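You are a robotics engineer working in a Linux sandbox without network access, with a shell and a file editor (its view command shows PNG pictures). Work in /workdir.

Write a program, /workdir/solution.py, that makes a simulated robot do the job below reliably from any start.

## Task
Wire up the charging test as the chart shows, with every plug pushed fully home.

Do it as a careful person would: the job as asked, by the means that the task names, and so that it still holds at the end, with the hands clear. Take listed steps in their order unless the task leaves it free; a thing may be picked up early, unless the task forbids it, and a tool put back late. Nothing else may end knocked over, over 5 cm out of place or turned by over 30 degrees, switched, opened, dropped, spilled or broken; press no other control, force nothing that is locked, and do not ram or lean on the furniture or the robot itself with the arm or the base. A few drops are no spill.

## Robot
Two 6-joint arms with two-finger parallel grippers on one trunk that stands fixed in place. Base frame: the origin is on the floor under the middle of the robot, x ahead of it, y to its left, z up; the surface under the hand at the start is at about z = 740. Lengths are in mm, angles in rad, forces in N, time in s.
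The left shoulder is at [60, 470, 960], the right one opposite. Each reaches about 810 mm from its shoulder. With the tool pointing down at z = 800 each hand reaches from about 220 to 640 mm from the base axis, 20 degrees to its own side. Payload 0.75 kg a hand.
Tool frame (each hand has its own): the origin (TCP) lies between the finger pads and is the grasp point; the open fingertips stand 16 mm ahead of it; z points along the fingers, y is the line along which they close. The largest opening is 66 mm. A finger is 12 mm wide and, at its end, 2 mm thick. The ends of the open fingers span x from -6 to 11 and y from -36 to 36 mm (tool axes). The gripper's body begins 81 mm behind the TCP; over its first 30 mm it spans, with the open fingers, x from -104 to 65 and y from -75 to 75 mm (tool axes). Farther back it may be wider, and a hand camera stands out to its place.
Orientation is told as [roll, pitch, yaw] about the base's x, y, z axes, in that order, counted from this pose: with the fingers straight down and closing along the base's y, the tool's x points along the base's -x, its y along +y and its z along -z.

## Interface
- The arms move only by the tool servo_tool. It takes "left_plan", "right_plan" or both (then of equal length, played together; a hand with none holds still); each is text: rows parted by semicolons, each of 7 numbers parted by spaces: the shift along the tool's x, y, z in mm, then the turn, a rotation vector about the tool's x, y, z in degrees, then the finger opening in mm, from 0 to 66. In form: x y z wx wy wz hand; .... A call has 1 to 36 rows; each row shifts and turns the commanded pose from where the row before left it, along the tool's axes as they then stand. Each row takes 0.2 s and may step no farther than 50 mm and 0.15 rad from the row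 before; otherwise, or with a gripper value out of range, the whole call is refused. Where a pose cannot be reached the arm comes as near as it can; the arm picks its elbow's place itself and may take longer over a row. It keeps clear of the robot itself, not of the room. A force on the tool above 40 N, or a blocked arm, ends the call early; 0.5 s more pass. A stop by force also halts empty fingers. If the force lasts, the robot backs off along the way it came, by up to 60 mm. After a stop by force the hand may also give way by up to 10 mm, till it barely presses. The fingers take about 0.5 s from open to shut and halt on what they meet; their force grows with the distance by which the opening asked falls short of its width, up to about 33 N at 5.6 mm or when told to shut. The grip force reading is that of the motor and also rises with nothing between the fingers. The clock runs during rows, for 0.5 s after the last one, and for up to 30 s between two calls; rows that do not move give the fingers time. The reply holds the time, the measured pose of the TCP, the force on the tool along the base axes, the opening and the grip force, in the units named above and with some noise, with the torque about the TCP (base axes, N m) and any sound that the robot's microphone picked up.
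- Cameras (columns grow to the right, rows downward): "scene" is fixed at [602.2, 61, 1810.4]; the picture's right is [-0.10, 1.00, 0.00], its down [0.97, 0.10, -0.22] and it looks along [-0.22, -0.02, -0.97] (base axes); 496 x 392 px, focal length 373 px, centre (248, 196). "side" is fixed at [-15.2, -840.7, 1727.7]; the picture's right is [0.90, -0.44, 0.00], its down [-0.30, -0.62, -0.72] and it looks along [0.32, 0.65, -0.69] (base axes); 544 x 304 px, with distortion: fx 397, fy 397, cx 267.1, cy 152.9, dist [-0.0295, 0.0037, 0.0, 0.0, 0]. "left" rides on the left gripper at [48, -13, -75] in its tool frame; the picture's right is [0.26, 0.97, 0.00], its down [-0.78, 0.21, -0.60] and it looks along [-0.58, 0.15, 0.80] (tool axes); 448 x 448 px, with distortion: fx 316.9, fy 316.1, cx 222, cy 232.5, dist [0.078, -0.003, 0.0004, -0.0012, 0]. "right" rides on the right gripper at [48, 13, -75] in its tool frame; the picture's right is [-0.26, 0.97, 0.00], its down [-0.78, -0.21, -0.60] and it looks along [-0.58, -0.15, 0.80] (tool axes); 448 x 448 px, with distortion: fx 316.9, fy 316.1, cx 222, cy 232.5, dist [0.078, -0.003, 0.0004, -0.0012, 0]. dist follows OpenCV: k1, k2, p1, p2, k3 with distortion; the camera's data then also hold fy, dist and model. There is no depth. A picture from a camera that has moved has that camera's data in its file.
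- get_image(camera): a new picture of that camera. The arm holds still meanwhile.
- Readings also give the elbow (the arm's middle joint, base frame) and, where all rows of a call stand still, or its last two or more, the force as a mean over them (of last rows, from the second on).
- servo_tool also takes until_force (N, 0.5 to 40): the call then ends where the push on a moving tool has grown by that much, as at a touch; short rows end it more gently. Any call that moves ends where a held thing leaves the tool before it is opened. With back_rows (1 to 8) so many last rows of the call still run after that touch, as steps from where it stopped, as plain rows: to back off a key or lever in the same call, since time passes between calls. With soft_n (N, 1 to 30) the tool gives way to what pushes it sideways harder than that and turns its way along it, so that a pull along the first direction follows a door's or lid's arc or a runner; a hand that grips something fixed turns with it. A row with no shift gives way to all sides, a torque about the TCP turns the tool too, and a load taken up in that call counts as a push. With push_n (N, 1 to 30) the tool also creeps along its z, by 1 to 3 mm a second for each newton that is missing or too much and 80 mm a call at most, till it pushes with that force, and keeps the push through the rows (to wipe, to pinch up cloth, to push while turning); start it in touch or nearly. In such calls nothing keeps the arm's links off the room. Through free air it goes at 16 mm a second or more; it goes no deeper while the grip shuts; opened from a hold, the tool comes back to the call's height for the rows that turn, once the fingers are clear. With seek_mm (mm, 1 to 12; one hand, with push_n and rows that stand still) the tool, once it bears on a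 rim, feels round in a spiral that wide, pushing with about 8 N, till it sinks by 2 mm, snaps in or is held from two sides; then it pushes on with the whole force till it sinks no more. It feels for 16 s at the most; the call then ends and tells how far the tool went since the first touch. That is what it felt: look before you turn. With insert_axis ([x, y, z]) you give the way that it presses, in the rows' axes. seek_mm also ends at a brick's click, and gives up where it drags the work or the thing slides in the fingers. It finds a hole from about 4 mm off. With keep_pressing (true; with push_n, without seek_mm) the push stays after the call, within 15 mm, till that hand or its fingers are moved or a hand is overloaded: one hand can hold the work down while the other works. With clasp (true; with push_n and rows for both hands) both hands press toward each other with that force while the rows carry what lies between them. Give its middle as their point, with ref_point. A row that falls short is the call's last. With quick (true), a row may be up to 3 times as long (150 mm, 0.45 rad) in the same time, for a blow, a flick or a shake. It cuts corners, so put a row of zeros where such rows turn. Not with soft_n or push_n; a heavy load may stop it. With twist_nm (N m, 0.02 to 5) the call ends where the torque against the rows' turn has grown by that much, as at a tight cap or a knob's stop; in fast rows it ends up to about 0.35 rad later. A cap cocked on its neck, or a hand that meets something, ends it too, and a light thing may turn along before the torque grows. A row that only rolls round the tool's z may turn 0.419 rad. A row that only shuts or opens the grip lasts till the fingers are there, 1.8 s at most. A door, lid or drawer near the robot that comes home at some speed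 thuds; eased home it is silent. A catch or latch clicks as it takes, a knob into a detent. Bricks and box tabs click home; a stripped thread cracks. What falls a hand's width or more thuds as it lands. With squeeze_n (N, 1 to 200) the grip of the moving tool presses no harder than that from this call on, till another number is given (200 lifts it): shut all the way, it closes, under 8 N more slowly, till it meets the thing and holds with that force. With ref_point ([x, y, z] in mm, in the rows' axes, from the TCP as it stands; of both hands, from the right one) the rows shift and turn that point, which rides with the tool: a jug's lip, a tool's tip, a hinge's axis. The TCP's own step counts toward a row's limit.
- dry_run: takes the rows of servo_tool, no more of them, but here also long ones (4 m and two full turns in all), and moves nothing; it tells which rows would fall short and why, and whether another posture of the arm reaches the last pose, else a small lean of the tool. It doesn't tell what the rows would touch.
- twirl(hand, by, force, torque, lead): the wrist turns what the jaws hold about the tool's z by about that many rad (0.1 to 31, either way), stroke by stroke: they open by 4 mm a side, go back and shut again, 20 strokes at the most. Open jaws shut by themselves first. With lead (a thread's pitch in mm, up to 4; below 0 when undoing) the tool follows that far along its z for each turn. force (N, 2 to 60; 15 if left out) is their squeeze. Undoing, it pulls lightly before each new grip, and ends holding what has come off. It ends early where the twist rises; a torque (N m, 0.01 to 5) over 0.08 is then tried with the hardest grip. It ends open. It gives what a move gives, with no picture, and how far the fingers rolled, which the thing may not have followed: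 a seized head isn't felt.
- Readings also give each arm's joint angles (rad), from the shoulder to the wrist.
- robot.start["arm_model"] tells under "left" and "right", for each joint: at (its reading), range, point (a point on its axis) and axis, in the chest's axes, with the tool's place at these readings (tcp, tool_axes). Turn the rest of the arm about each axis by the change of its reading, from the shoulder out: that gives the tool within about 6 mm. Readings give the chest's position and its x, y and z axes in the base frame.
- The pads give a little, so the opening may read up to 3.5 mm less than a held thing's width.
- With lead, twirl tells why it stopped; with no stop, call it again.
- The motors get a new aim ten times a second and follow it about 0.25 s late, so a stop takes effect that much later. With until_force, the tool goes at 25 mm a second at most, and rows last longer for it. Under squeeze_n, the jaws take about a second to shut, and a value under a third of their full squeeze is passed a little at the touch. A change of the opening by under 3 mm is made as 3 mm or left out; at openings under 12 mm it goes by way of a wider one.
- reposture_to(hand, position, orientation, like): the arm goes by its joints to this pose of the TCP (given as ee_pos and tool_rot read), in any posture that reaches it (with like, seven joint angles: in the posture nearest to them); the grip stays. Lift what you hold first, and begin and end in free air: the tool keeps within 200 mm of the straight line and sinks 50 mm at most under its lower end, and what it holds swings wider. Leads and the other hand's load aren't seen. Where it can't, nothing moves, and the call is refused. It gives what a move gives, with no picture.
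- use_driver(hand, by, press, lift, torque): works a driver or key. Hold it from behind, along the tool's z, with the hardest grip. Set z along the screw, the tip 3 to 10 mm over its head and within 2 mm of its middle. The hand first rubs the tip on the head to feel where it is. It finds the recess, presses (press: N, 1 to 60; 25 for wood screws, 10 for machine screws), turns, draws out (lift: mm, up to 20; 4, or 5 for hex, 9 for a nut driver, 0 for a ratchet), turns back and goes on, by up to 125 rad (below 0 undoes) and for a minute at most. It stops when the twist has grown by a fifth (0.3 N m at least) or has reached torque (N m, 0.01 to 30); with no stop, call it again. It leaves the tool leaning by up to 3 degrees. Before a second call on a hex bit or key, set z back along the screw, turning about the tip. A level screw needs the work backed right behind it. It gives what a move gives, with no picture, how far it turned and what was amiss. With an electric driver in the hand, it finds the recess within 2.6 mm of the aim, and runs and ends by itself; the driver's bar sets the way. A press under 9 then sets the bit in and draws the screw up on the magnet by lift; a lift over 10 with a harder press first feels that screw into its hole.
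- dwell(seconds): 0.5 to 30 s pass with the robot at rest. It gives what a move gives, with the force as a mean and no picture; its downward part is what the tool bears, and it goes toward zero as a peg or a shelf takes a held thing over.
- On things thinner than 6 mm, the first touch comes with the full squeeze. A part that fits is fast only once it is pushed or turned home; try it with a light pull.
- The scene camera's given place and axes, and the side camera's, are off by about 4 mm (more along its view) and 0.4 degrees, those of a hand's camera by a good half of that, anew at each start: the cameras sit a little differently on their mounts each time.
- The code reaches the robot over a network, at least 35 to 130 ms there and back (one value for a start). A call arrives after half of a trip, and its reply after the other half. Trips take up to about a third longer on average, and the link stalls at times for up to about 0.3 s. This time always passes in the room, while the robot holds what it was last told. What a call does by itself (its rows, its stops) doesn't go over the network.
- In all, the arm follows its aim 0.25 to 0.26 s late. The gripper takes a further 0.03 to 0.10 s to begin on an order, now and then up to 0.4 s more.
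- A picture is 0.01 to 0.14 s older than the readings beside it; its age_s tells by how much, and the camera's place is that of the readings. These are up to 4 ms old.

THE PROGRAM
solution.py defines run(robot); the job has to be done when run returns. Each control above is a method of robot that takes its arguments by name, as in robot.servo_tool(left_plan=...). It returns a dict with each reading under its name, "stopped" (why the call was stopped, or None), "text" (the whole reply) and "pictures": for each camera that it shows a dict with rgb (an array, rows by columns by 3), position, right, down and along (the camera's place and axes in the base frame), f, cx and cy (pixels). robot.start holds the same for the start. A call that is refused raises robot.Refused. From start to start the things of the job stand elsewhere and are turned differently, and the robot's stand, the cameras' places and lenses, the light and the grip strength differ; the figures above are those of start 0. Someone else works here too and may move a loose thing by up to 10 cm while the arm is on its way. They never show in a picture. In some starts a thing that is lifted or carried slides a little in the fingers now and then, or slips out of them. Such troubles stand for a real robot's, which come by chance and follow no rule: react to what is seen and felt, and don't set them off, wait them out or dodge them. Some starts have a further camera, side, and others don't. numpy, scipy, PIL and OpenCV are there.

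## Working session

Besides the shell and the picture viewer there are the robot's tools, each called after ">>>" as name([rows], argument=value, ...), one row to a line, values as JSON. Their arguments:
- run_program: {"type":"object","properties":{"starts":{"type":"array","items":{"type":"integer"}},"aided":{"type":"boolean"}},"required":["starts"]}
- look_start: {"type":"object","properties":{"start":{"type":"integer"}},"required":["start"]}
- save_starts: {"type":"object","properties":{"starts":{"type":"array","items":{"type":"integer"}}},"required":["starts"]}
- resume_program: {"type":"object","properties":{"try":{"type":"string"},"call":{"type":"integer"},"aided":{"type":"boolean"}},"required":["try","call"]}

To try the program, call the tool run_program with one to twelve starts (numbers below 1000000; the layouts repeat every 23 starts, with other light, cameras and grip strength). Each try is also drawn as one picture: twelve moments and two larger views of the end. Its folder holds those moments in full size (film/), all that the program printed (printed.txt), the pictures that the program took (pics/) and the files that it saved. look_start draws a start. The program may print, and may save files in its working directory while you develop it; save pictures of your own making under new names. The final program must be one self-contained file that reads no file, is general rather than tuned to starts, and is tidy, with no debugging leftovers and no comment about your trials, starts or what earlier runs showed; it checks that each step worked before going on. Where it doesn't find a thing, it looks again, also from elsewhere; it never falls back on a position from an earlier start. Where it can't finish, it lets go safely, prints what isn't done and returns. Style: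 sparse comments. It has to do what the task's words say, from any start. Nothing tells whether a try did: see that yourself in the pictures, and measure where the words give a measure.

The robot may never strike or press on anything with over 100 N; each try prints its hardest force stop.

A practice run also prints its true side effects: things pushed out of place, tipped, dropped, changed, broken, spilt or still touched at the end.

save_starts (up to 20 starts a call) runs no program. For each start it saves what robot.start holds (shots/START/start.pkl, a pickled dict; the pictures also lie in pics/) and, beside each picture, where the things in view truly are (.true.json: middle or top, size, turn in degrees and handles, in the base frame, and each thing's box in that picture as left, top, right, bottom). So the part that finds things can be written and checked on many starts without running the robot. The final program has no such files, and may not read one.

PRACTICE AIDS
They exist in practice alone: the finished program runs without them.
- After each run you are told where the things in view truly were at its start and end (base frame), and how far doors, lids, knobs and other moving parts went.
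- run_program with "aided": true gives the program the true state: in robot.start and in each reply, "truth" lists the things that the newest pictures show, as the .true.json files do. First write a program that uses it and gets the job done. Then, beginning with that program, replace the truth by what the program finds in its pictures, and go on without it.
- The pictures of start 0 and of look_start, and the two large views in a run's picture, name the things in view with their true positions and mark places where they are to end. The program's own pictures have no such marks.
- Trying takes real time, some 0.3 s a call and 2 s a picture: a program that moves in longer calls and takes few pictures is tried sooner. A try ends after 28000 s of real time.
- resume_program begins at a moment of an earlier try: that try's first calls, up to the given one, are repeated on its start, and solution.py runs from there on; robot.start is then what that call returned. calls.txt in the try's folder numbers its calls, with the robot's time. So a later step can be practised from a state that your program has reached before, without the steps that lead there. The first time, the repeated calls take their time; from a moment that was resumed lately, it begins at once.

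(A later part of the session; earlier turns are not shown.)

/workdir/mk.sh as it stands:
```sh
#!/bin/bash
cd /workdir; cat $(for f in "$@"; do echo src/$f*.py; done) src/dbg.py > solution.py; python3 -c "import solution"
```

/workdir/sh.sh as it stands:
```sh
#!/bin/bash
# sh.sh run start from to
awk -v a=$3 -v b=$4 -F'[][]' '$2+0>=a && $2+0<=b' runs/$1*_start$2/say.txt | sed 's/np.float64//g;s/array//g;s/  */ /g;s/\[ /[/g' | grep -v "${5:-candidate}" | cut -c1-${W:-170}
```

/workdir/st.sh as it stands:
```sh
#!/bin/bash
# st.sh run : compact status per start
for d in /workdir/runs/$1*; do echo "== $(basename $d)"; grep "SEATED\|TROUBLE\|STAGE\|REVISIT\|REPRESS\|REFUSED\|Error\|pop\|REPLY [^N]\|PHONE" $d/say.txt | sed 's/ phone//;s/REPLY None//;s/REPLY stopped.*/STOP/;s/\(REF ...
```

```bash
cd /workdir; cat src/f_job.py; cat q6.py off.py
```

```text
# ---------------------------------------------------------------- the job

EXTRA_MOVE = 4.0


def twisted(link):
    """Whether a lead's ends have to change sides for this link, which puts a loop into its cord."""
    return SOCKETS[link[0]][1] < SOCKETS[link[1]][1]


def hazard(plug, link):
    """How much a finished link's hanging cord would be in the way of taking a plug."""
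    ys, (x, y, _) = np.array([SOCKETS[socket][1] for socket in link]), plug.pose[0] - 5 * plug.pose[1][:, 0]
    half = np.ptp(ys) / 2 + 6
    depth = 135 - 0.47 * half
    near = norm(oval(-28, ys.mean(), depth, half, 25, 90, 270) - [x, y]).min()
    inside = norm([min(x + 28, 0) / depth, (y - ys.mean()) / half]) < 1
    return max(math.exp(-(near / 30) ** 2), 0.8 * inside) + (x > -65 and np.abs(ys - y).min() < 35)


def strain(plug, socket, mate):
    """How likely a lead is to roll a loose end over, because its ends lie the wrong way round."""
    crossing = mate.pose[0][1] - plug.pose[0][1] + 45 * (heading(mate.pose[1]) - heading(plug.pose[1]))
    return (np.clip(30 + crossing * (1 - 2 * LINKS[socket].index(socket)), 0, 160) / 36) ** 2


def schedule(leads, links):
    """For each lead and link that may come first: the least tangling to be expected, and the order that gives it."""
    places = [np.mean([plug.pose[0][1] for plug in lead]) for lead in leads]
    middles = [np.mean([SOCKETS[socket][1] for socket in link]) for link in links]
    lateness = [twisted(link) * abs(SOCKETS[link[0]][1] - SOCKETS[link[1]][1]) for link in links]

    def trouble(i, k, loose, empty):
        low, high = sorted([places[i], middles[k]])
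        return (high - low) / 250 + 2 * sum(lateness[m] < lateness[k] for m in empty) + \
            sum(0.4 * (low < places[j] < high) + hazard(leads[j][0], links[k]) + hazard(leads[j][1], links[k]) for j in loose)

    @functools.lru_cache(None)
    def options(loose, empty):
        found = []
        for i, k in itertools.product(loose, empty):
            if leads[i][0].kind == SOCKETS[links[k][0]][0]:
                cost, order = min(options(loose - {i}, empty - {k}), default=(0, ()))
                found.append((cost + trouble(i, k, loose - {i}, empty - {k}), ((i, k), *order)))
        return found

    return options(frozenset(range(len(leads))), frozenset(range(len(links))))


class Planner:
    """Weighs up the moves of one loose plug: into its socket, or first to a better place on the bench."""

    def __init__(self, job, plug, socket):
        self.job, self.cell, self.plug, self.socket = job, job.cell, plug, socket
        self.other = next(other for other in LINKS[socket] if other != socket)
        self.finished = [link for link in CHART if set(link) <= self.cell.seated]
        self.surroundings = Surroundings(job.survey, plug, [self.cell.plug_in(name) for name in self.cell.seated])
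        self.outs = ways_out(plug, self.surroundings)
        self.stranded = not (plug.mate.socket or self.reaches(plug.mate, self.other))

    def before(self, socket):
        return shifted(self.cell.plug_in(socket).pose, -EX * 6)

    def reaches(self, plug, socket):
        return plug.upright() and bool(best_way(holders(self.cell, [Grasp(plug, 40), Grasp(plug, 24)]), self.before(socket)))

    def buried(self, plug):
        return max((hazard(plug, link) for link in self.finished), default=0)

    def bother(self, socket, loose):
        """Trouble to be expected from plugging one end in while the other lies loose there."""
        first = self.cell.plug_in(socket)
        drag, (x, y, _) = max(0, norm(loose.tail() - first.tail()) - 220), loose.pose[0] - first.pose[0]
        return drag / 60 + 4 * math.exp(-(y / 30) ** 2 - (x / 110) ** 2) + strain(first, socket, loose) + 4 * self.buried(loose)

    def holders(self, grasps):
        for grasp in grasps:
            grasp.among(self.surroundings)
            grasp.cost += 4 * sum(norm(grasp.tool()[0] - place) < 6 for place in self.job.botched)
        return holders(self.cell, grasps)

    def direct(self):
        """The cost and the way of plugging in now."""
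        grasps = [Grasp(self.plug, tilt, 0, along, space) for tilt, along, space
                  in itertools.product((40, 32, 24, 15), (-8, -5, -2, 1, 4), (7, 4.5)) if self.plug.upright()]
        way = best_way(self.holders(grasps), self.before(self.socket), self.outs)
        if not way:
            return math.inf, None
        later = 0 if self.plug.mate.socket else self.bother(self.socket, self.plug.mate) + 1.5 * EXTRA_MOVE * self.stranded
        return way.cost + later + 3 * self.job.tries[self.socket, True], way

    def spots(self, coming):
        """Places on the bench for the plug, with what they cost apart from reach."""
        plug, mate, spots = self.plug, self.plug.mate, []
        for x, y, yaw in itertools.product(range(-80, -221, -20), range(-420, 421, 30), (0, -0.6, 0.6)):
            spot = Plug(plug.kind, (np.array([x, y, plug.half[2]]), turn(yaw)))
            if norm(spot.pose[0] - plug.pose[0]) > 35 and (norm(spot.tail() - mate.tail()) < 215 or not mate.socket):
                spots.append(spot)
        mate_first = 0 if mate.socket else EXTRA_MOVE * self.stranded
        own_first = 0 if mate.socket else self.bother(self.socket, mate) + 1.5 * EXTRA_MOVE * self.stranded
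        for spot, litter in zip(spots, self.job.survey.litter(plug, [spot.pose for spot in spots])):
            yaw, place = heading(spot.pose[1]), spot.pose[0]
            cost = 0.006 * norm(place - plug.pose[0]) + 0.004 * norm(place - self.before(self.socket)[0]) + 0.018 * litter
            cost += 0.6 * abs(yaw) + 0.3 * abs(wrap(yaw - heading(plug.pose[1]))) + strain(spot, self.socket, mate)
            cost += max(0, norm(spot.tail() - mate.tail()) - 220) / 60 + 6 * self.buried(spot) + 8 * sum(hazard(spot, link) for link in coming)
            yield cost + (0 if mate.socket else min(own_first, mate_first + self.bother(self.other, spot))), spot

    def staged(self, limit=math.inf, coming=()):
        """The cost and the way of laying the plug down elsewhere, off the cords of finished and coming links."""
        plug, shifts = self.plug, self.job.tries[self.socket, False]
        base, best = EXTRA_MOVE + 3 * shifts, None
        if base + 1 >= limit:
            return math.inf, None
        roll = 0 if plug.upright() else (0.6, -0.6)[shifts % 2]
        grasps = [Grasp(plug, *how, roll=roll) for how in itertools.product((40, 24, 10, -10), (0, 1), (-9, -2, 5), (7, 4.5))]
        grasps += [Grasp(plug, tilt, flip, 0, 5.5, steps) for tilt, flip, steps
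                   in itertools.product((40, 20, 0), (0, 1), range(6, 40, 3))]
        options = self.holders(grasps)[:36]
        for cost, spot in sorted(self.spots(coming), key=lambda option: option[0])[:300 if options else 0]:
            cost += base
            if cost + options[0][1].cost < limit:
                cost += EXTRA_MOVE * sum(not self.reaches(Plug(plug.kind, shifted(spot.pose, EY * d)), self.socket) for d in (20, -20))
                pose = at_height(spot.pose, plug.pose[0][2])
                way = best_way([option for option in options if cost + option[1].cost < limit], pose, self.outs)
                if way and cost + way.cost < limit:
                    best, limit = way, cost + way.cost
        return limit if best else math.inf, best


class Job:
    def __init__(self, robot):
        self.cell, self.hold, self.survey, self.link = Cell(robot), None, None, None
        self.stations, self.leads, self.tried, self.straightened = {}, [], set(), set()
        self.failures, self.tries, self.botched, self.closer = collections.Counter(), collections.Counter(), [], []

    def calibrate(self):
        """Finds the cameras on the hands, the devices, and how each arm's readings are off."""
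        cell = self.cell
        views = {name: View(picture) for name, picture in cell.robot.start["pictures"].items()}
        for attempt in range(4):
            fits = {name: find_mount(views[name], cell.arms[name].mount, cell.arms[name].width) for name in HANDS}
            for name, (mount, share) in fits.items():
                if share > 0.7:
                    cell.arms[name].mount = mount
            for name, view in views.items():
                view.pose = view.given
            cameras = HANDS if attempt == 2 else set(views) - set(HANDS)
            score, row = max((find_row(views[name], BENCH_Z) for name in cameras), key=lambda found: found[0])
            log("mounts", [f[1] for f in fits.values()], "row", score, row)  #D
            if score > 0.2 and min(share for _, share in fits.values()) > 0.7:
                cell.belief = Belief(row)
                for name, arm in cell.arms.items():
                    cell.belief.absorb(cell.frame(arm, views[name]), arm)
                if all(map(self.calibrate_arm, cell.arms.values())):
                    return
            cell.belief = Belief([0, 0, BENCH_Z, 0])
            for arm in cell.arms.values():
                arm.opening = OPEN
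                arm.travel((np.array([300, (330 - 50 * attempt) * arm.side, 260]), lean(0, -0.15 * attempt * arm.side)))
            views = {name: cell.picture(name) for name in views}
        raise Trouble("the devices were not found")

    def calibrate_arm(self, arm):
        cell, good = self.cell, 0
        cell.take_turn(arm)
        arm.opening = OPEN
        for x, y, z, tilt, yaw in ((-170, 180, 180, 10, 0), (-120, 130, 90, 35, -0.4), (-110, 260, 80, 30, 0.2)):
            pose = np.array([x, y * arm.side, z]), lean(tilt, yaw * arm.side)
            arm.travel(pose, arm.postures(pose)[0])
            good += cell.absorb(cell.frame(arm, cell.picture(arm.name)), arm) > 0.6
        log("calibrated", arm.name, good, cell.belief.x[:13], np.degrees(cell.belief.x[cell.belief.OFFSET[arm.name]]))  #D
        return good >= 2

    def look_around(self, height, span=()):
        """Surveys the bench from above, all of it or only around a span of y, and checks the plugs that are in."""
        cell, views = self.cell, []
        if height not in self.stations:
            self.stations[height] = choose_stations(cell, height)
        for arm, pose, y in sorted(self.stations[height], key=lambda station: station[0] is not cell.active):
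            if not span or min(span) - 130 < y < max(span) + 130:
                cell.take_turn(arm)
                arm.opening = OPEN
                arm.travel(pose, arm.postures(pose)[0])
                views.append(cell.look(arm))
        self.survey = Survey([Layer(view, cell.solids()) for view in views])
        for socket in sorted(self.tried):
            if not span or min(span) - 45 < SOCKETS[socket][1] < max(span) + 45:
                self.check(socket, views)

    def inspect(self, view, socket):
        """The plug that a picture shows in a socket, how far it stands out, and its skew in degrees; or None."""
        plug = self.cell.plug_in(socket)
        size, pivot = view.focal[0] / norm(plug.pose[0] - view.pose[0]), np.eye(6)
        pivot[1, 5], pivot[2, 4] = -plug.half[0], plug.half[0]
        doubt = pivot @ np.diag(spread([4, 0.5, 0.4], [1, 1.5, 3]) ** 2) @ pivot.T
        pose, _, share = fit_plug(view, plug.kind, plug.pose, doubt, (5, 4, 3, 2, 2), int(4 + 4 * size))
        score, axis = contrast(view, plug.kind, pose), pose[1][:, 0]
        out, *aside = self.cell.belief.socket(socket)[0] - pose[0] - axis * plug.half[0]
        skew = math.degrees(norm(axis - plug.pose[1][:, 0]))
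        log("  gap", socket, "%.2f %.2f out %.1f skew %.0f" % (share, score, out, skew), np.array(aside))  #D
        self.fitted = pose  #D
        if share > 0.45 and score > 0.3 and norm(aside) < 2.5 and out < plug.nose + 2:
            return Plug(plug.kind, (pose[0], plug.pose[1]), socket=socket), out, skew

    def check(self, socket, views):
        """Has a close look at a socket unless these pictures plainly show it as it is thought to be."""
        corners, seated = plug_corners(SOCKETS[socket][0], self.cell.plug_in(socket).pose, 2), socket in self.cell.seated
        views = sorted(views, key=lambda view: -sharpness(view, corners).min())[:3]
        sightings = filter(None, (self.inspect(view, socket) for view in views if sharpness(view, corners).min() > 0.4))
        limit = 20 if socket in self.straightened else 6
        if seated != any(not seated or out < 2 and skew < limit for _, out, skew in sightings):
            plug = self.cell.plug_in(socket)
            way = best_way(holders(self.cell, [Grasp(plug, tilt, space=5.5) for tilt in (40, 32, 24, 15)]), plug.pose)
            log("REVISIT", socket)  #D
            if way:
                self.approach(way, 36)
                self.verify(way, socket)

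    def verify(self, way, socket, heard=False):
        """With the open hand just behind a socket: notes whether its plug is home, and presses it in if not."""
        cell, grasp = self.cell, way.grasp
        for attempt in range(4):
            view = cell.look(way.arm)
            sighting = self.inspect(view, socket)
            snap(view, "after", [plug_outline(view, SOCKETS[socket][0], self.fitted)[0]])  #D
            if not (sighting or heard):
                break
            grasp.plug, out, skew = sighting or (grasp.plug, 0, 0)
            if out < 2 + 1.2 * heard and (skew < 5 or socket in self.straightened):
                cell.seated.add(socket)
                return
            log("REPRESS", socket, attempt)  #D
            cell.seated.discard(socket)
            self.straightened.add(socket)
            self.hold, snaps = pinch(way.arm, grasp), cell.snaps
            if attempt < 2:
                self.hold.move(self.hold.facing(socket, grasp.plug.nose - out), push=10, ramp=3)
                self.hold.press(socket, inside=True)
            else:
                self.hold.insert(socket)
            heard = cell.snaps > snaps
            self.let_go()
        if socket in cell.seated or attempt:
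            cell.seated.discard(socket)
            self.link = LINKS[socket]
            raise Trouble(f"the plug is not in {socket}")

    def find_leads(self, links):
        """The leads of the same colours as those of these links that are not yet wired at both ends."""
        cell, found = self.cell, []
        for kinds in sorted({tuple(SOCKETS[socket][0] for socket in link) for link in links}):
            alike = [link for link in self.open_links() if SOCKETS[link[0]][0] == kinds[0]]
            seated = [cell.plug_in(socket) for link in alike for socket in link if socket in cell.seated]
            found += self.survey.leads(kinds, len(alike), seated, self.leads, self.closer)
        sure = [(a, b) for a, b, margin in found if margin > 8]
        self.leads = sure + [old for old in self.leads if not any(a.near(b) for a in old for b in itertools.chain(*sure))]
        return found

    def next_plugs(self):
        """The loose ends of the link that is due, and those of other leads that lie where its cord will hang."""
        seated = self.cell.seated
        self.link = min(self.open_links(), key=lambda link: self.failures[link] - 2.5 * bool(set(link) & seated))
        if set(self.link) & seated:
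            other, socket = sorted(self.link, key=lambda socket: socket not in seated)
            for a, b, margin in self.find_leads([self.link]):
                if other in (a.socket, b.socket) and margin > max(8 - 1.5 * self.failures[self.link], 2):
                    return [(a if b.socket else b, socket)], []
            raise Trouble(f"the cord from {other} cannot be followed")
        links = [link for link in CHART if not set(link) & seated]
        found = [lead for lead in self.find_leads(links) if not (lead[0].socket or lead[1].socket)]
        leads = [(b, a) if a.kind == b.kind and strain(b, "HUB IN", a) < strain(a, "HUB IN", b) else (a, b) for a, b, _ in found]
        plans = [(cost + 0.6 * self.failures[links[order[0][1]]] + 3 * (found[order[0][0]][2] < 8), order)
                 for cost, order in schedule(leads, links)]
        if not plans:
            raise Trouble("a lead is missing")
        log("plan", [(round(c, 1), [(int(leads[i][0].pose[0][1]), links[k][0]) for i, k in o]) for c, o in sorted(plans)[:2]])  #D
        ends = [end for i, k in min(plans)[1] for end in zip(leads[i], links[k])]
        self.link = LINKS[ends[0][1]]
        return ends[:2], [(plug, socket) for plug, socket in ends[2:] if hazard(plug, self.link) > 0.5]

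    def choose(self):
        """The next move: its way, the socket that the plug is meant for, and whether it goes in now."""
        ends, obstacles = self.next_plugs()
        for plug, socket in obstacles:
            cost, way = Planner(self, plug, socket).staged(coming=[self.link])
            log("evict", socket, plug.pose[0], "%.1f" % cost, way and (way.goal[0], way.cost))  #D
            if way and self.tries[socket, False] < 2 and way.cost < 14 and hazard(Plug(plug.kind, way.goal), self.link) < 0.4:
                return way, socket, False
        planners = [Planner(self, plug, socket) for plug, socket in ends]
        options = [(*planner.direct(), planner.socket, True) for planner in planners]
        for planner in planners:
            options.append((*planner.staged(min(option[0] for option in options)), planner.socket, False))
        log("options", [(o[2], o[3], round(o[0], 1), round(o[1].cost, 1)) for o in options if o[1]])  #D
        _, way, socket, home = min(options, key=lambda option: option[0])
        if not way:
            raise Trouble("the plug is out of reach")
        return way, socket, home

    def approach(self, way, distance):
        self.cell.take_turn(way.arm)
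        way.arm.opening = way.grasp.opening
        way.arm.travel(backed(way.grasp.tool(), distance), way.posture)

    def pick(self, way):
        """Takes a plug from the bench, slides it clear and lifts it."""
        arm, grasp, plug = way.arm, way.grasp, way.grasp.plug
        log("pick", arm.name, plug.kind, plug.pose[0], round(math.degrees(heading(plug.pose[1]))), grasp.how, "mess %.1f cost %.1f" % (grasp.mess, way.cost), "out", way.out[0] - plug.pose[0], way.posture)  #D
        self.botched.append(grasp.tool()[0])
        self.approach(way, 40)
        view = self.cell.look(arm)
        if not grasp.steps:
            seen = grasp.plug = identify(view, plug.kind, plug.pose[0], heading(plug.pose[1]), 4, 25)
            log("  above %.2f" % seen.score, seen.upright(), show(gap(seen.pose, plug.pose)))  #D
            snap(view, "above", [plug_outline(view, plug.kind, seen.pose)[0]])  #D
            if seen.score < 0.4 or norm(seen.pose[0] - plug.pose[0]) > 12 or seen.upright() != plug.upright():
                self.closer.append((plug, seen if seen.score > 0.6 and seen.near(plug) else Plug(plug.kind, plug.pose, 0.1)))
                raise Trouble("the plug does not lie where it was seen")
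        if grasp.steps: snap(view, "above", [plug.cord[:40], [grasp.tool()[0] + grasp.tool()[1] @ PINCH]])  #D
        self.closer.clear()
        hold = self.hold = pinch(arm, grasp)
        if not grasp.steps and abs(arm.width + 1.1 - grasp.width) > 1.6:
            self.let_go()
            raise Trouble("the fingers did not shut on the plug alone")
        if plug.upright() and not grasp.steps:
            hold.look(0.7, [2, 0.5, 2])
        out = shifted(hold.pose(), way.out[0] - plug.pose[0])
        hold.carry(out, at_height(out, LIFT), step=14)
        self.botched.clear()
        return hold

    def fetch(self, way, socket, home):
        """Plugs one plug in, or else moves it to a better place."""
        cell, plug = self.cell, way.grasp.plug
        log("=====" if home else "STAGE", socket, way.goal[0], heading(way.goal[1]))  #D
        self.tries[socket, home] += 1
        hold = self.pick(way)
        if not home:
            hold.lay(way.goal)
            plug.pose, self.hold, self.tries[socket, True] = way.goal, None, 0
            self.failures[self.link] += self.tries[socket, False] > 3
            return
        hold.carry(at_height(hold.facing(socket, -STAND_OFF), LIFT), step=25)
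        snaps = cell.snaps
        self.tried.add(socket)
        hold.insert(socket)
        self.let_go()
        plug.pose = cell.plug_in(socket).pose
        self.straightened.discard(socket)
        cell.seated.add(socket)
        self.verify(way, socket, cell.snaps > snaps)
        self.tries[socket, True] = self.tries[socket, False] = 0
        log("SEATED", socket)  #D

    def let_go(self):
        hold, self.hold = self.hold, None
        hold.release()

    def recover(self):
        """Lays down whatever is held, away from the devices, and draws the fingers back."""
        hold, self.hold = self.hold, None
        if hold and hold.pose()[0][2] > 15 and not hold.lost():
            place, R = hold.pose()
            spot = np.array([min(place[0], -100), place[1], hold.plug.half[2]]), turn(heading(R))
            try:
                hold.move(at_height(spot, place[2]), step=12, ramp=3)
                return hold.lay(spot)
            except Trouble:
                pass
        if hold:
            hold.release()

    def open_links(self):
        return [link for link in CHART if not set(link) <= self.cell.seated]

    def work(self):
        self.calibrate()
        span, setbacks = (), 0
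        for _ in range(60):
            if setbacks > 20:
                break
            try:
                self.look_around((240, 200, 275)[setbacks % 3], span)
                if not self.open_links():
                    break
                pops, (way, socket, home) = self.cell.pops, self.choose()
                plug = way.grasp.plug
                self.fetch(way, socket, home)
                begun = len(set(self.link) & self.cell.seated) == 1 and self.cell.pops == pops
                span = (plug.pose[0][1], plug.mate.pose[0][1]) if begun and not self.failures[self.link] else ()
            except (Trouble, self.cell.robot.Refused) as trouble:
                log("TROUBLE", trouble)  #D
                span, setbacks = (), setbacks + 1
                self.failures[self.link] += 1
                self.recover()
                if setbacks > 7: break  #D


def run(robot):
    job = Job(robot)
    for step in (job.work, job.recover, *(arm.park for arm in job.cell.arms.values())):
        try:
            step()
        except (Trouble, robot.Refused) as trouble:
            print("Stopped:", trouble)
    for link in job.open_links():
        print("Not done: %s to %s" % link)
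from off import *
import sys
class Stop(Exception): pass
ims=[]
for spec in sys.argv[1:]:
    run,*calls=spec.split(':');R=Rep(run)
    for i in map(int,calls):
        quiet();job=job_at(R,i);t0=time.time()
        S.log=lambda *a,**k:print('   ',*a) if not str(a[0]).startswith(('   cand','  lead')) else None
        print(run,i,sorted(job.cell.seated))
        def pick(way):
            print('    PICK',way.arm.name,way.grasp.plug.kind,way.grasp.plug.pose[0],way.grasp.how,'mess %.1f cost %.1f'%(way.grasp.mess,way.cost),'out',way.out[0]-way.grasp.plug.pose[0],'goal',way.goal[0],round(S.heading(way.goal[1]),1))
            plug=way.grasp.plug;sur=S.Surroundings(job.survey,plug,[job.cell.plug_in(s) for s in job.cell.seated])
            im=cloudpic(job,plug,sur,way);cv2.putText(im,'%s %d %.0f'%(run[-2:],i,way.grasp.mess),(3,16),0,.55,(0,0,255),2);ims.append(im)
            raise Stop
        job.pick=pick
        try:
            c=job.choose();t1=time.time();job.fetch(*c)
        except Stop: pass
        except S.Trouble as t: print('    TROUBLE',t)
        print('    time %.1f %.1f'%(t1-t0,time.time()-t1))
if ims: sheet(ims,4)
from rep import *
import time,re
class Refused(Exception): pass
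def job_at(R,i):
    R.Refused=Refused
    idx=[];j=i
    while j>0:
        r=R.L[j]
        if r['pictures']:
            R.at(j);h=list(r['pictures'])[0];a=R.cell.arms[h]
            if a.width>60 and a.pose()[0][2]>190: idx.append(j)
            elif idx: break
        j-=1
        if len(idx)>=8 or (idx and j<idx[-1]-8): break
    views=[seen(R,j) for j in idx[::-1]]
    R.at(i);R.cell.seated=set(R.L[i]['seated'])
    job=S.Job(R);job.cell=R.cell
    job.survey=S.Survey([S.Layer(v,R.cell.solids()) for v in views]);job.views=views
    return job
def cloudpic(job,plug,sur,way=None):
    im=mosaic(job.survey).copy();c=(plug.pose[0][:2]-S.Layer.CORNER).astype(int)
    K=2;im=cv2.resize(im,None,fx=K,fy=K,interpolation=cv2.INTER_CUBIC)
    f=lambda P:((P[:,:2]-S.Layer.CORNER+.5)[:,::-1]*K).astype(np.int32)
    o=np.argsort(sur.points[:,2]);im2=im.copy()
    for (u,v),z in zip(f(sur.points[o]),sur.points[o,2]): cv2.rectangle(im2,(u-1,v-1),(u+2,v+2),(int(255-z*4.5),int(z*4.5),0),-1)
    im=cv2.addWeighted(im,.55,im2,.45,0)
    cv2.polylines(im,[f(plug.cord[:45])],False,(0,0,255))
    if way:
        for sol in S.finger_solids(way.grasp.opening): cv2.polylines(im,[cv2.convexHull(f(S.placed(sol,way.grasp.tool())))],True,(255,0,255))
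        cv2.polylines(im,[f(np.array([plug.pose[0],way.out[0],way.goal[0]]))],False,(0,160,0))
    im=cv2.copyMakeBorder(im,300,300,300,300,0)
    return np.ascontiguousarray(im[300+c[0]*K-190:300+c[0]*K+130,300+c[1]*K-190:300+c[1]*K+190][::-1,::-1])
```

```bash
cd /workdir; ./mk.sh a_ b_ c_ d_ e_ f_; nproc; cat rep.py; time python3 q6.py 017_start3:277:313 017_start10:247:278:320:367 017_start1:418 2>&1 | cut -c1-260
```

```text
2
from tools import *
import solution as S
np.set_printoptions(linewidth=220, suppress=True, precision=2)
S.log=lambda *a,**k:print(*a,**k)
class Rep:
    def __init__(s,run):
        s.L=log(run);s.start=s.L[0];s.cell=S.Cell(s);s.B=s.cell.belief
        for h,arm in s.cell.arms.items(): arm.mount=S.find_mount(S.View(s.start['pictures'][h]),arm.mount,arm.width)[0]
    def at(s,i):
        r=s.L[i];s.B.x=r['x'].copy()
        if r.get('doubt') is not None: s.B.doubt=r['doubt'].copy()
        j=i
        while 'left_ee_pos' not in s.L[j]: j-=1
        for h,a in s.cell.arms.items():
            a.read(s.L[j])
            if 'mount' in r: a.mount=r['mount'][h]
        if r['pictures']:
            h=list(r['pictures'])[0];v=S.View(r['pictures'][h])
            if h in S.HANDS: return s.cell.arms[h],s.cell.frame(s.cell.arms[h],v)
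def draw(v,pts=(),scale=2,crop=None):
    im=cv2.resize(v.rgb[...,::-1],None,fx=scale,fy=scale,interpolation=cv2.INTER_CUBIC)
    for k,P in enumerate(pts):
        if len(P):
            for u in v.project(np.array(P)): cv2.circle(im,tuple(int(x) for x in ((u+.5)*scale-.5)*16),14,[(255,0,255),(0,255,0),(255,255,0),(0,0,255)][k%4],-1,cv2.LINE_AA,4)
    if crop:
        c=v.project(np.array(pts[0])).mean(0)*scale;im=cv2.getRectSubPix(im,(crop,crop),tuple(map(float,c)))
    return np.ascontiguousarray(im[::-1,::-1])
def sheet(ims,cols,out='v/m.jpg'):
    ims=list(ims)+[ims[0]*0]*(-len(ims)%cols)
    cv2.imwrite(out,np.vstack([np.hstack(ims[i:i+cols]) for i in range(0,len(ims),cols)]))

def quiet(): S.log=lambda *a,**k:None
def pics(R): return [i for i,r in enumerate(R.L) if i and r['pictures']]
def seen(R,i):
    arm,v=R.at(i);v.share=R.B.absorb(v,arm);return v
def true_plugs(things,row):
    out=[]
    for t in things:
        if 'plug' in t['name']:
            k=t['name'].split()[0];R=S.turn(np.radians(t['yaw']+90));out.append((k,(np.array(t['centre'])-row-R[:,0]*S.PLUGS[k][2]/2,R),t['tilt'],t['foot_top_z']))
    return out
def rowof(s): return np.array([537,0,740.])+rowoff(s)
def path(p):
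    trail,i,L=p;out=[]
    for place,par in trail[::-1]: out.append(place[i]);i=par[i]
    return np.array(out)
def mosaic(sv):
    b=sv.quality.argmax(0)
    return (np.take_along_axis(np.array([l.flat for l in sv.layers]),b[None,...,None],0)[0]*(sv.quality.max(0)>0)[...,None]).clip(0,255).astype(np.uint8)[...,::-1].copy()
def mark(im,p):
    for q in [p]:
        c=np.array([[1,1],[1,-1],[-1,-1],[-1,1]])*q.half[:2];c=np.r_[c[:1],[[q.half[0]+q.nose,0]],c[1:]]@q.pose[1][:2,:2].T+q.pose[0][:2]
        cv2.polylines(im,[((c-S.Layer.CORNER)[:,::-1]*16).astype(np.int32)],True,{'wide':(255,0,0),'narrow':(0,160,0),'round':(0,0,255)}[q.kind],1,cv2.LINE_AA,4)
017_start3 277 ['GREEN phone', 'HUB 1', 'HUB IN', 'METER OUT', 'SUPPLY OUT', 'YELLOW phone']
    plan [(np.float64(0.7), [(37, 'HUB 3'), (256, 'HUB 2')]), (np.float64(2.4), [(256, 'HUB 3'), (37, 'HUB 2')])]
    options [('HUB 3', True, np.float64(12.3), np.float64(5.2)), ('METER IN', True, np.float64(12.7), np.float64(4.9)), ('METER IN', False, np.float64(11.3), np.float64(1.4))]
    STAGE METER IN [-200.    -60.      3.99] 0.0
    PICK left narrow [-141.37   -9.53    3.99] (24, 0, -2, 7, 0) mess 0.0 cost 1.4 out [0. 0. 0.] goal [-200.    -60.      3.99] 0.0
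    time 6.4 0.1
017_start3 313 ['GREEN phone', 'HUB 1', 'HUB IN', 'METER OUT', 'SUPPLY OUT', 'YELLOW phone']
    plan [(np.float64(0.6), [(0, 'HUB 3'), (256, 'HUB 2')]), (np.float64(2.7), [(256, 'HUB 2'), (0, 'HUB 3')])]
    options [('HUB 3', True, np.float64(8.3), np.float64(1.3)), ('METER IN', True, np.float64(5.8), np.float64(5.4))]
    ===== METER IN [ -19.5 -197.8   36. ] 0.0
    PICK right narrow [-146.24   -6.17    3.95] (15, 0, -2, 7, 0) mess 0.1 cost 5.4 out [-25.25  12.09   2.  ] goal [ -19.5 -197.8   36. ] 0.0
    time 5.0 0.1
017_start10 247 ['METER OUT', 'YELLOW phone']
    plan [(np.float64(5.5), [(152, 'HUB 3'), (438, 'HUB IN'), (289, 'HUB 1'), (195, 'HUB 2')]), (np.float64(6.0), [(289, 'HUB 3'), (438, 'HUB IN'), (152, 'HUB 1'), (195, 'HUB 2')])]
    options [('METER IN', True, np.float64(9.0), np.float64(0.6))]
    ===== METER IN [ -19.5 -197.8   36. ] 0.0
    PICK right narrow [-115.34   52.12    3.71] (40, 0, -2, 7, 0) mess 0.0 cost 0.6 out [0. 0. 0.] goal [ -19.5 -197.8   36. ] 0.0
    time 7.5 0.1
017_start10 278 ['METER OUT', 'RED phone', 'YELLOW phone']
    options [('HUB 2', False, np.float64(9.2), np.float64(0.0))]
    STAGE HUB 2 [-220.    240.      4.11] 0.6
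    PICK left wide [-78.72 291.06   4.11] (40, 0, -2, 7, 0) mess 0.0 cost 0.0 out [0. 0. 0.] goal [-220.    240.      4.11] 0.6
    time 4.8 0.1
017_start10 320 ['METER OUT', 'RED phone', 'YELLOW phone']
    TROUBLE the cord from RED phone cannot be followed
    time -1.2 5.9
017_start10 367 ['METER OUT', 'RED phone', 'YELLOW phone']
    options [('HUB 2', False, np.float64(23.3), np.float64(12.6))]
    STAGE HUB 2 [-100.    240.      4.26] 0.6
    PICK left wide [-113.82  196.44    4.26] (40, 0, 0, 5.5, 24) mess 0.6 cost 12.6 out [0. 0. 0.] goal [-100.    240.      4.26] 0.6
    time 5.1 0.1
017_start1 418 ['GREEN phone', 'HUB 1', 'HUB 2', 'HUB 3', 'METER IN', 'METER OUT', 'RED phone', 'YELLOW phone']
    plan [(np.float64(3.4), [(-124, 'HUB IN')])]
    options [('HUB IN', True, np.float64(0.7), np.float64(0.0)), ('SUPPLY OUT', True, np.float64(2.2), np.float64(0.3))]
    ===== HUB IN [-21.  -39.9  36. ] 0.0
    PICK right round [-159.07 -124.95    5.65] (40, 0, -2, 7, 0) mess 0.0 cost 0.0 out [0. 0. 0.] goal [-21.  -39.9  36. ] 0.0
    time 2.5 0.1
real	0m44.789s
user	0m46.135s
sys	0m1.272s
```

>>> run_program(starts=[3,10,11,8])

```text
start 3: the program ran to its end; ended at 4129 s after 2255 calls; force stops 0; side effects: none; picture: runs/018_start3/film.png
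truly, at the start (base frame, mm): charging lead middle [246.0, 237.0, 742.0]; wide plug middle [347.0, 255.0, 744.0], turned -111.0 degrees; narrow plug middle [311.0, 157.0, 744.0], turned -111.0 degrees; charging lead middle [334.0, -14.0, 742.0]; wide plug middle [375.0, 76.0, 744.0], turned -61.0 degrees; narrow plug middle [442.0, -11.0, 744.0], turned -58.0 degrees; charging lead middle [334.0, -8.0, 744.0]; wide plug middle [433.0, 34.0, 744.0], turned -97.0 degrees; narrow plug middle [411.0, -70.0, 744.0], turned -93.0 degrees; charging lead middle [315.0, -340.0, 742.0]; wide plug middle [407.0, -294.0, 744.0], turned -95.0 degrees; narrow plug middle [399.0, -398.0, 744.0], turned -95.0 degrees; power lead middle [265.0, -169.0, 742.0]; round plug middle [364.0, -137.0, 745.0], turned -102.0 degrees; round plug middle [342.0, -239.0, 745.0], turned -102.0 degrees; cased phone middle [561.0, -318.0, 776.0], turned -90.0 degrees
truly, at the end (base frame, mm): charging lead middle [411.0, 96.0, 762.0]; wide plug middle [476.0, 80.0, 776.0], turned -90.0 degrees; narrow plug middle [477.0, 163.0, 776.0], turned -90.0 degrees; charging lead middle [402.0, -100.0, 762.0]; wide plug middle [476.0, 0.0, 776.0], turned -90.0 degrees; narrow plug middle [477.0, -198.0, 776.0], turned -91.0 degrees; charging lead middle [363.0, 56.0, 766.0]; wide plug middle [476.0, 40.0, 776.0], turned 90.0 degrees; narrow plug middle [351.0, 0.0, 747.0], turned 58.0 degrees; charging lead middle [389.0, -279.0, 763.0]; wide plug middle [477.0, -238.0, 776.0], turned -90.0 degrees; narrow plug middle [477.0, -318.0, 776.0], turned -90.0 degrees; power lead middle [388.0, -82.0, 759.0]; round plug middle [477.0, -40.0, 776.0], turned -90.0 degrees; round plug middle [477.0, -120.0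, 776.0], turned -90.0 degrees; cased phone middle [561.0, -318.0, 776.0], turned -90.0 degrees
Not done: HUB 2 to RED phone

start 10: the program ran to its end; ended at 1195 s after 756 calls; force stops 0; side effects: none; picture: runs/018_start10/film.png
truly, at the start (base frame, mm): charging lead middle [408.0, 104.0, 742.0]; wide plug middle [464.0, 191.0, 744.0], turned -63.0 degrees; narrow plug middle [511.0, 99.0, 744.0], turned -64.0 degrees; charging lead middle [324.0, 61.0, 744.0]; wide plug middle [424.0, 95.0, 745.0], turned -99.0 degrees; narrow plug middle [399.0, -5.0, 744.0], turned -101.0 degrees; charging lead middle [363.0, 37.0, 744.0]; wide plug middle [463.0, 52.0, 746.0], turned -114.0 degrees; narrow plug middle [425.0, -49.0, 744.0], turned -116.0 degrees; charging lead middle [401.0, -492.0, 742.0]; wide plug middle [486.0, -434.0, 744.0], turned -87.0 degrees; narrow plug middle [492.0, -538.0, 744.0], turned -87.0 degrees; power lead middle [294.0, -205.0, 742.0]; round plug middle [369.0, -133.0, 745.0], turned -76.0 degrees; round plug middle [393.0, -234.0, 745.0], turned -76.0 degrees; cased phone middle [611.0, 63.0, 776.0], turned -90.0 degrees
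truly, at the end (base frame, mm): charging lead middle [452.0, 12.0, 760.0]; wide plug middle [526.0, -20.0, 776.0], turned -91.0 degrees; narrow plug middle [527.0, 63.0, 776.0], turned -89.0 degrees; charging lead middle [458.0, 49.0, 770.0]; wide plug middle [526.0, -60.0, 776.0], turned -91.0 degrees; narrow plug middle [527.0, 156.0, 776.0], turned -90.0 degrees; charging lead middle [452.0, -199.0, 768.0]; wide plug middle [526.0, -100.0, 776.0], turned -90.0 degrees; narrow plug middle [527.0, -298.0, 776.0], turned -90.0 degrees; charging lead middle [439.0, -379.0, 762.0]; wide plug middle [526.0, -338.0, 776.0], turned -90.0 degrees; narrow plug middle [527.0, -418.0, 776.0], turned -90.0 degrees; power lead middle [438.0, -180.0, 760.0]; round plug middle [527.0, -140.0, 776.0], turned -90.0 degrees; round plug middle [527.0, -220.0, 776.0], turned -90.0 degrees; speaker cover middle [518.0, 500.0, 754.0], turned -90.0 degrees

start 11: the program ran to its end; ended at 1095 s after 723 calls; force stops 0; side effects: none; picture: runs/018_start11/film.png
truly, at the start (base frame, mm): charging lead middle [358.0, 90.0, 742.0]; wide plug middle [401.0, 183.0, 744.0], turned -55.0 degrees; narrow plug middle [460.0, 98.0, 744.0], turned -55.0 degrees; charging lead middle [315.0, 70.0, 743.0]; wide plug middle [399.0, 127.0, 744.0], turned -84.0 degrees; narrow plug middle [409.0, 24.0, 744.0], turned -84.0 degrees; charging lead middle [280.0, -89.0, 742.0]; wide plug middle [323.0, 4.0, 744.0], turned -56.0 degrees; narrow plug middle [382.0, -82.0, 744.0], turned -56.0 degrees; charging lead middle [260.0, -344.0, 742.0]; wide plug middle [362.0, -331.0, 744.0], turned -113.0 degrees; narrow plug middle [321.0, -426.0, 744.0], turned -113.0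 degrees; power lead middle [319.0, -211.0, 742.0]; round plug middle [419.0, -183.0, 745.0], turned -105.0 degrees; round plug middle [393.0, -284.0, 745.0], turned -105.0 degrees; cased phone middle [561.0, 113.0, 776.0], turned -90.0 degrees
truly, at the end (base frame, mm): charging lead middle [374.0, 184.0, 755.0]; wide plug middle [427.0, 172.0, 744.0], turned -121.0 degrees; narrow plug middle [477.0, 205.0, 776.0], turned -90.0 degrees; charging lead middle [374.0, 162.0, 753.0]; wide plug middle [421.0, 147.0, 745.0], turned -145.0 degrees; narrow plug middle [477.0, 113.0, 776.0], turned -90.0 degrees; charging lead middle [405.0, -147.0, 757.0]; wide plug middle [476.0, -50.0, 776.0], turned -90.0 degrees; narrow plug middle [477.0, -248.0, 776.0], turned -90.0 degrees; charging lead middle [389.0, -329.0, 762.0]; wide plug middle [477.0, -288.0, 776.0], turned -90.0 degrees; narrow plug middle [477.0, -368.0, 776.0], turned -90.0 degrees; power lead middle [389.0, -136.0, 759.0]; round plug middle [476.0, -90.0, 777.0], turned -90.0 degrees; round plug middle [477.0, -170.0, 776.0], turned -90.0 degrees; speaker cover middle [468.0, 550.0, 754.0], turned -90.0 degrees
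Not done: HUB 1 to GREEN phone
Not done: HUB 2 to RED phone

start 8: the program ran to its end; ended at 904 s after 588 calls; force stops 2, the hardest at 40 N; side effects: none; picture: runs/018_start8/film.png
truly, at the start (base frame, mm): charging lead middle [247.0, 330.0, 742.0]; wide plug middle [339.0, 377.0, 744.0], turned -93.0 degrees; narrow plug middle [333.0, 273.0, 744.0], turned -93.0 degrees; charging lead middle [384.0, 407.0, 742.0]; wide plug middle [469.0, 384.0, 744.0], turned -125.0 degrees; narrow plug middle [409.0, 299.0, 744.0], turned -125.0 degrees; charging lead middle [240.0, 63.0, 742.0]; wide plug middle [285.0, 156.0, 744.0], turned -57.0 degrees; narrow plug middle [342.0, 69.0, 744.0], turned -57.0 degrees; charging lead middle [361.0, -287.0, 742.0]; wide plug middle [453.0, -240.0, 744.0], turned -94.0 degrees; narrow plug middle [446.0, -344.0, 744.0], turned -94.0 degrees; power lead middle [285.0, -78.0, 742.0]; round plug middle [373.0, -23.0, 745.0], turned -88.0 degrees; round plug middle [376.0, -127.0, 745.0], turned -88.0 degrees; cased phone middle [561.0, 355.0, 776.0], turned -90.0 degrees
truly, at the end (base frame, mm): charging lead middle [433.0, 184.0, 760.0]; wide plug middle [476.0, 181.0, 776.0], turned -91.0 degrees; narrow plug middle [477.0, 264.0, 776.0], turned -90.0 degrees; charging lead middle [413.0, 245.0, 769.0]; wide plug middle [476.0, 140.0, 776.0], turned -90.0 degrees; narrow plug middle [475.0, 354.0, 776.0], turned -88.0 degrees; charging lead middle [402.0, 2.0, 766.0]; wide plug middle [476.0, 100.0, 776.0], turned -90.0 degrees; narrow plug middle [477.0, -98.0, 776.0], turned -90.0 degrees; charging lead middle [389.0, -179.0, 761.0]; wide plug middle [476.0, -138.0, 776.0],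 turned -90.0 degrees; narrow plug middle [477.0, -218.0, 776.0], turned -90.0 degrees; power lead middle [389.0, 21.0, 758.0]; round plug middle [477.0, 61.0, 776.0], turned -91.0 degrees; round plug middle [477.0, -20.0, 776.0], turned -90.0 degrees; blue return box left inner wall middle [373.0, -603.0, 741.0], turned to 0.0 degrees (shut 90.0, open 0.0)
truly, parts that move: blue return box left inner wall turns from 90 (shut) to 0 (open) degrees: 0 at the start, 0 to 0 on the way, 0 at the end
```

```bash
cd /workdir; ./st.sh 018
```

```text
== 018_start10
[62] +METER OUT [93] +YELLOW [139] +SUPPLY OUT [173] +HUB IN [193] PHONE 3 [219] +METER IN [231] STAGE [277] +HUB 3 [294] STAGE [328] STAGE [397] +GREEN [474] +HUB 1 [491] STAGE [523] STAGE [554] STAGE [589] STAGE [625] STAGE [685] +HUB 2 [738] +RED 
taps 17
== 018_start11
[37] STAGE [99] STOP [111] +HUB 3 [150] +METER IN [194] +SUPPLY OUT [209]  ['heard: pop'] [209] TROUBLE another plug was pulled out [233] REVISIT HUB 3 [236] TROUBLE the plug is not in HUB 3 [253] REVISIT METER IN [256] REPRESS METER IN 0 [296] +HUB 3 [339] +HUB IN [382] +METER OUT [413] +YELLOW [430] STAGE [525] +GREEN [532] STAGE [558] TROUBLE the cord from GREEN cannot be followed [575] TROUBLE the cord from GREEN cannot be followed [594] TROUBLE the cord from GREEN cannot be followed [666] +RED [672] TROUBLE the cord from RED cannot be followed [689] STAGE [703] TROUBLE the fingers did not shut on the plug alone [722] TROUBLE the cord from RED cannot be followed 
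taps 17
== 018_start3
[35] STAGE [66] STAGE [139] +METER IN [189] STOP [199] STOP [218] STOP [237] STOP [237] TROUBLE the plug does not go in [292] +HUB 3 [342] +METER OUT [386] +YELLOW [407] STAGE [469] +SUPPLY OUT [507] +HUB IN [557] +GREEN [592] +HUB 1 [613] STAGE [615] TROUBLE the plug does not lie where it was seen [634] STAGE [669] STAGE [702] STAGE [736] STAGE [770] STAGE [807] STAGE [841] STAGE [902] +HUB 2 [921] STAGE [960] STAGE [992] STAGE [1027] STAGE [1060] STAGE [1097] STAGE [1129] STAGE [1165] STAGE [1197] STAGE [1233] STAGE [1266] STAGE [1300] STAGE [1333] STAGE [1368] STAGE [1401] STAGE [1437] STAGE [1472] STAGE [1504] STAGE [1540] STAGE [1573] STAGE [1609] STAGE [1643] STAGE [1677] STAGE [1713] STAGE [1747] STAGE [1784] STAGE [1817] STAGE [1853] STAGE [1886] STAGE [1924] STAGE [1958] STAGE [1994] STAGE [2027] STAGE [2063] STAGE [2098] STAGE [2133] STAGE [2168] STAGE [2202] STAGE [2237] STAGE 
taps 19
== 018_start8
[13] PHONE 3 [64] +HUB IN [101] +SUPPLY OUT [143] PHONE 3 [143] +METER OUT [147] PHONE 3 [165] PHONE 3 [183] +YELLOW [200] STAGE [261] +HUB 3 [267] STAGE [323] REPRESS METER IN 0 [336] STOP [339] +METER IN [363] STOP [365] TROUBLE the fingers did not shut on the plug alone [420] +GREEN [472] +HUB 1 [526] +RED [564] +HUB 2 
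taps 11
```

```bash
cd /workdir; W=230 ./sh.sh 018 3 592 1100 "candidate\|gap\|touch\|press\|lined\|hand\|width\|at miss\|absorb"
```

```text
[592] SEATED HUB 1
[613] lead (([-95., -43.]), 83, 0.65) (([-211., -60.]), 76, 0.69) cost 61 margin 14
[613] plan [((0.8), [(-42, 'HUB 2')])]
[613] options [('HUB 2', True, (31.1), (25.1)), ('HUB 2', False, (28.5), (16.8)), ('RED phone', False, (8.3), (2.2))]
[613] STAGE RED phone [-200. 0. 3.93] 0.0
[613] pick right narrow [-210.5 -60.39 3.93] 76 (24, 0, -2, 7, 0) mess 0.0 cost 2.2 out [0. 0. 0.] [1.02 0.23 2. 0.23 0.53 -0.49]
[615] above 0.68 True [4.22 11.23 0.99 2.55 2.24 -3.76]
[615] TROUBLE the plug does not lie where it was seen
[615] stations 1599 [('left', ([-100, 240, 275])), ('left', ([-220, 360, 275])), ('right', ([-100, -120, 275])), ('right', ([-160, -240, 275])), ('right', ([-160, -40, 275])), ('right', ([-220, -360, 275])), ('left', ([-220, 160, 
[634] lead (([-209., -55.]), 73, 0.53) (([-93., -39.]), 84, 0.57) cost 50 margin 7
[634] plan [((4.4), [(-54, 'HUB 2')])]
[634] options [('HUB 2', False, (15.6), (2.3))]
[634] STAGE HUB 2 [-180. 240. 10.1] 0.6
[634] pick left wide [-209.17 -54.67 8.6 ] 73 (24, 1, -2, 7, 0) mess 0.0 cost 2.3 out [0. 0. 0.] [1.07 0.61 1.36 0.34 0.92 -1.05]
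[636] above 0.62 False [1.25 1.38 -0.39 1.71 2.79 -1.15]
[669] lead (([-82., -40.]), -38, 0.86) (([-179., 217.]), 51, 0.85) cost 68 margin 7
[669] plan [((3.8), [(-39, 'HUB 2')])]
[669] options [('HUB 2', True, (52.1), (26.1)), ('HUB 2', False, (25.5), (10.7)), ('RED phone', False, (13.9), (1.5))]
[669] STAGE RED phone [-180. -90. 7.99] -0.6
[669] pick left narrow [-178.53 217.11 6.49] 51 (24, 0, -2, 7, 0) mess 0.0 cost 1.5 out [0. 0. 0.] [1.08 0.27 1.93 -0.47 1.15 2.14]
[672] above 0.75 False [0.94 0.34 0.18 -1.3 -1.68 0.35]
[702] lead (([-99., -54.]), 46, 0.86) (([-183., -88.]), -25, 0.81) cost 20 margin 55
[702] plan [((1.5), [(-54, 'HUB 2')])]
[702] options [('HUB 2', True, (24.0), (17.6)), ('RED phone', False, (17.9), (1.3))]
[702] STAGE RED phone [-160. 0. 7.86] -0.6
[702] pick right narrow [-182.74 -88.34 6.36] -25 (24, 0, -2, 7, 0) mess 0.0 cost 1.3 out [0. 0. 0.] [1.23 0.47 1.61 2.66 -1.16 -1.26]
[705] above 0.90 False [0.73 0.45 0.45 1.66 -0.81 -0.09]
[736] lead (([-99., -54.]), 42, 0.87) (([-158., 4.]), -24, 0.81) cost 20 margin 55
[736] plan [((1.3), [(-53, 'HUB 2')])]
[736] options [('HUB 2', True, (23.3), (17.2)), ('RED phone', False, (16.8), (1.6))]
[736] STAGE RED phone [-180. -30. 7.98] -0.6
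[736] pick left narrow [-158.47 4.12 6.48] -24 (24, 0, -2, 7, 0) mess 0.1 cost 1.6 out [0. 0. 0.] [1.2 0.49 1.56 -0.44 0.82 0.97]
[738] above 0.83 False [0.26 -0.51 0.02 -0.13 0.09 -0.01]
[770] lead (([-100., -53.]), 35, 0.85) (([-181., -33.]), -26, 0.82) cost 13 margin 62
[770] plan [((2.0), [(-52, 'HUB 2')])]
[770] options [('HUB 2', True, (28.3), (22.3)), ('HUB 2', False, (24.4), (10.1)), ('RED phone', False, (19.9), (1.3))]
[770] STAGE RED phone [-160. 0. 7.93] -0.6
[770] pick right narrow [-181.24 -32.79 6.43] -26 (24, 0, -2, 7, 0) mess 0.0 cost 1.3 out [0. 0. 0.] [1.27 0.64 1.3 2.69 -1.29 -1.28]
[773] above 0.88 False [0.73 -0.54 0.5 2.67 -1.27 0.93]
[807] lead (([-100., -53.]), 36, 0.84) (([-159., 3.]), -32, 0.82) cost 17 margin 58
[807] plan [((2.5), [(-52, 'HUB 2')])]
[807] options [('HUB 2', True, (26.8), (20.6)), ('HUB 2', False, (24.3), (9.8)), ('RED phone', False, (22.3), (1.3))]
[807] STAGE RED phone [-180. -30. 7.95] -0.6
[807] pick left narrow [-158.62 2.9 6.45] -32 (24, 0, -2, 7, 0) mess 0.0 cost 1.3 out [0. 0. 0.] [1.17 0.47 1.6 -0.39 0.75 0.79]
[809] above 0.86 False [0.6 -1.02 -0.02 -0.29 0.49 1.2 ]
[841] lead (([-100., -53.]), 34, 0.86) (([-182., -31.]), -29, 0.82) cost 14 margin 61
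[841] plan [((3.2), [(-52, 'HUB 2')])]
[841] options [('HUB 2', True, (27.3), (21.3)), ('HUB 2', False, (24.1), (9.9))]
[841] STAGE HUB 2 [-120. 30. 4.32] 0.0
[841] pick right wide [-100.17 -52.53 4.32] 34 (20, 0, 0, 5.5, 18) mess 0.0 cost 9.9 out [-27.23 -6.52 2. ] [0.99 0.26 1.92 -0.14 0.62 0.31]
[875] lead (([-134., 17.]), 2, 0.97) (([-177., 2.]), 12, 0.7) cost 32 margin 36
[875] plan [((3.0), [(16, 'HUB 2')])]
[875] options [('HUB 2', True, (7.0), (0.9))]
[875] ===== HUB 2 [-21. 40. 36.] 0.0
[875] pick left wide [-134. 16.75 4.33] 2 (40, 0, -2, 7, 0) mess 0.1 cost 0.9 out [0. 0. 0.] [1.31 0.59 1.5 -0.86 1.03 1.73]
[877] above 0.87 True [-0.6 -1.21 0.67 -0.95 -0.16 0.45]
[885] wide 0.90 [1.93 0.08 0.83 -0.17 5.76 -0.19]
[895] tap aim [0. 0. 0.]
[898] REPLY None ['heard: snap']
[902] SEATED HUB 2
[921] lead ('HUB 2', 0, 1.0) (([-156., -0.]), -60, 0.85) cost 10 margin 32
[921] options [('RED phone', False, (26.3), (2.5))]
[921] STAGE RED phone [-200. 0. 7.95] 0.0
[921] pick right narrow [-156.3 -0.43 6.45] -60 (24, 1, -2, 7, 0) mess 0.0 cost 2.5 out [0. 0. 0.] [0.88 0.62 1.34 -2.71 -1.08 1.74]
[924] above 0.83 False [1.24 -0.44 0.36 -0.51 1.27 1.46]
[960] lead ('HUB 2', 0, 1.0) (([-188., -1.]), -66, 0.81) cost 6 margin 33
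[960] options [('RED phone', False, (28.5), (1.6))]
[960] STAGE RED phone [-160. 30. 7.98] -0.6
[960] pick left narrow [-187.8 -1.39 6.48] -66 (24, 0, -2, 7, 0) mess 0.2 cost 1.6 out [0. 0. 0.] [1.11 0.4 1.72 0. 0.6 -0.12]
[962] above 0.88 False [0.98 -1.83 0.16 0.24 -0.74 0.78]
[992] lead ('HUB 2', 0, 1.0) (([-161., 24.]), -56, 0.84) cost -4 margin 55
[992] options [('RED phone', False, (32.2), (2.3))]
[992] STAGE RED phone [-200. 0. 7.93] 0.0
[992] pick right narrow [-161.18 24.2 6.43] -56 (24, 1, -2, 7, 0) mess 0.0 cost 2.3 out [0. 0. 0.] [0.91 0.7 1.19 -2.72 -1.16 1.73]
[995] above 0.82 False [1.34 -0.64 0.36 -0.7 1.23 1.2 ]
[1027] lead ('HUB 2', 0, 1.0) (([-190., 4.]), -66, 0.81) cost 4 margin 37
[1027] options [('RED phone', False, (34.2), (1.3))]
[1027] STAGE RED phone [-160. 30. 7.97] -0.6
[1027] pick left narrow [-190.13 4.15 6.47] -66 (24, 0, -2, 7, 0) mess 0.0 cost 1.3 out [0. 0. 0.] [1.1 0.38 1.75 0. 0.6 -0.12]
[1029] above 0.88 False [1.33 -1.55 -0.04 1.86 -4.47 1.42]
[1060] lead ('HUB 2', 0, 1.0) (([-159., 26.]), -48, 0.84) cost -5 margin 53
[1060] options [('RED phone', False, (38.2), (2.4))]
[1060] STAGE RED phone [-200. 0. 7.95] 0.0
[1060] pick right narrow [-158.83 26.05 6.45] -48 (24, 1, -2, 7, 0) mess 0.0 cost 2.4 out [0. 0. 0.] [0.91 0.76 1.08 -2.73 -1.26 1.62]
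[1063] above 0.82 False [1.46 -0.58 0.51 -0.34 1.24 1.15]
[1097] lead ('HUB 2', 0, 1.0) (([-186., 2.]), -61, 0.81) cost 6 margin 37
[1097] options [('RED phone', False, (41.0), (2.1))]
[1097] STAGE RED phone [-160. 30. 7.95] -0.6
[1097] pick left narrow [-185.6 1.67 6.45] -61 (24, 0, -2, 7, 0) mess 0.3 cost 2.1 out [0. 0. 0.] [1.12 0.4 1.73 -0.07 0.6 0.04]
[1099] above 0.89 False [1.35 -0.72 0.15 1.74 -3.6 1.85]
```

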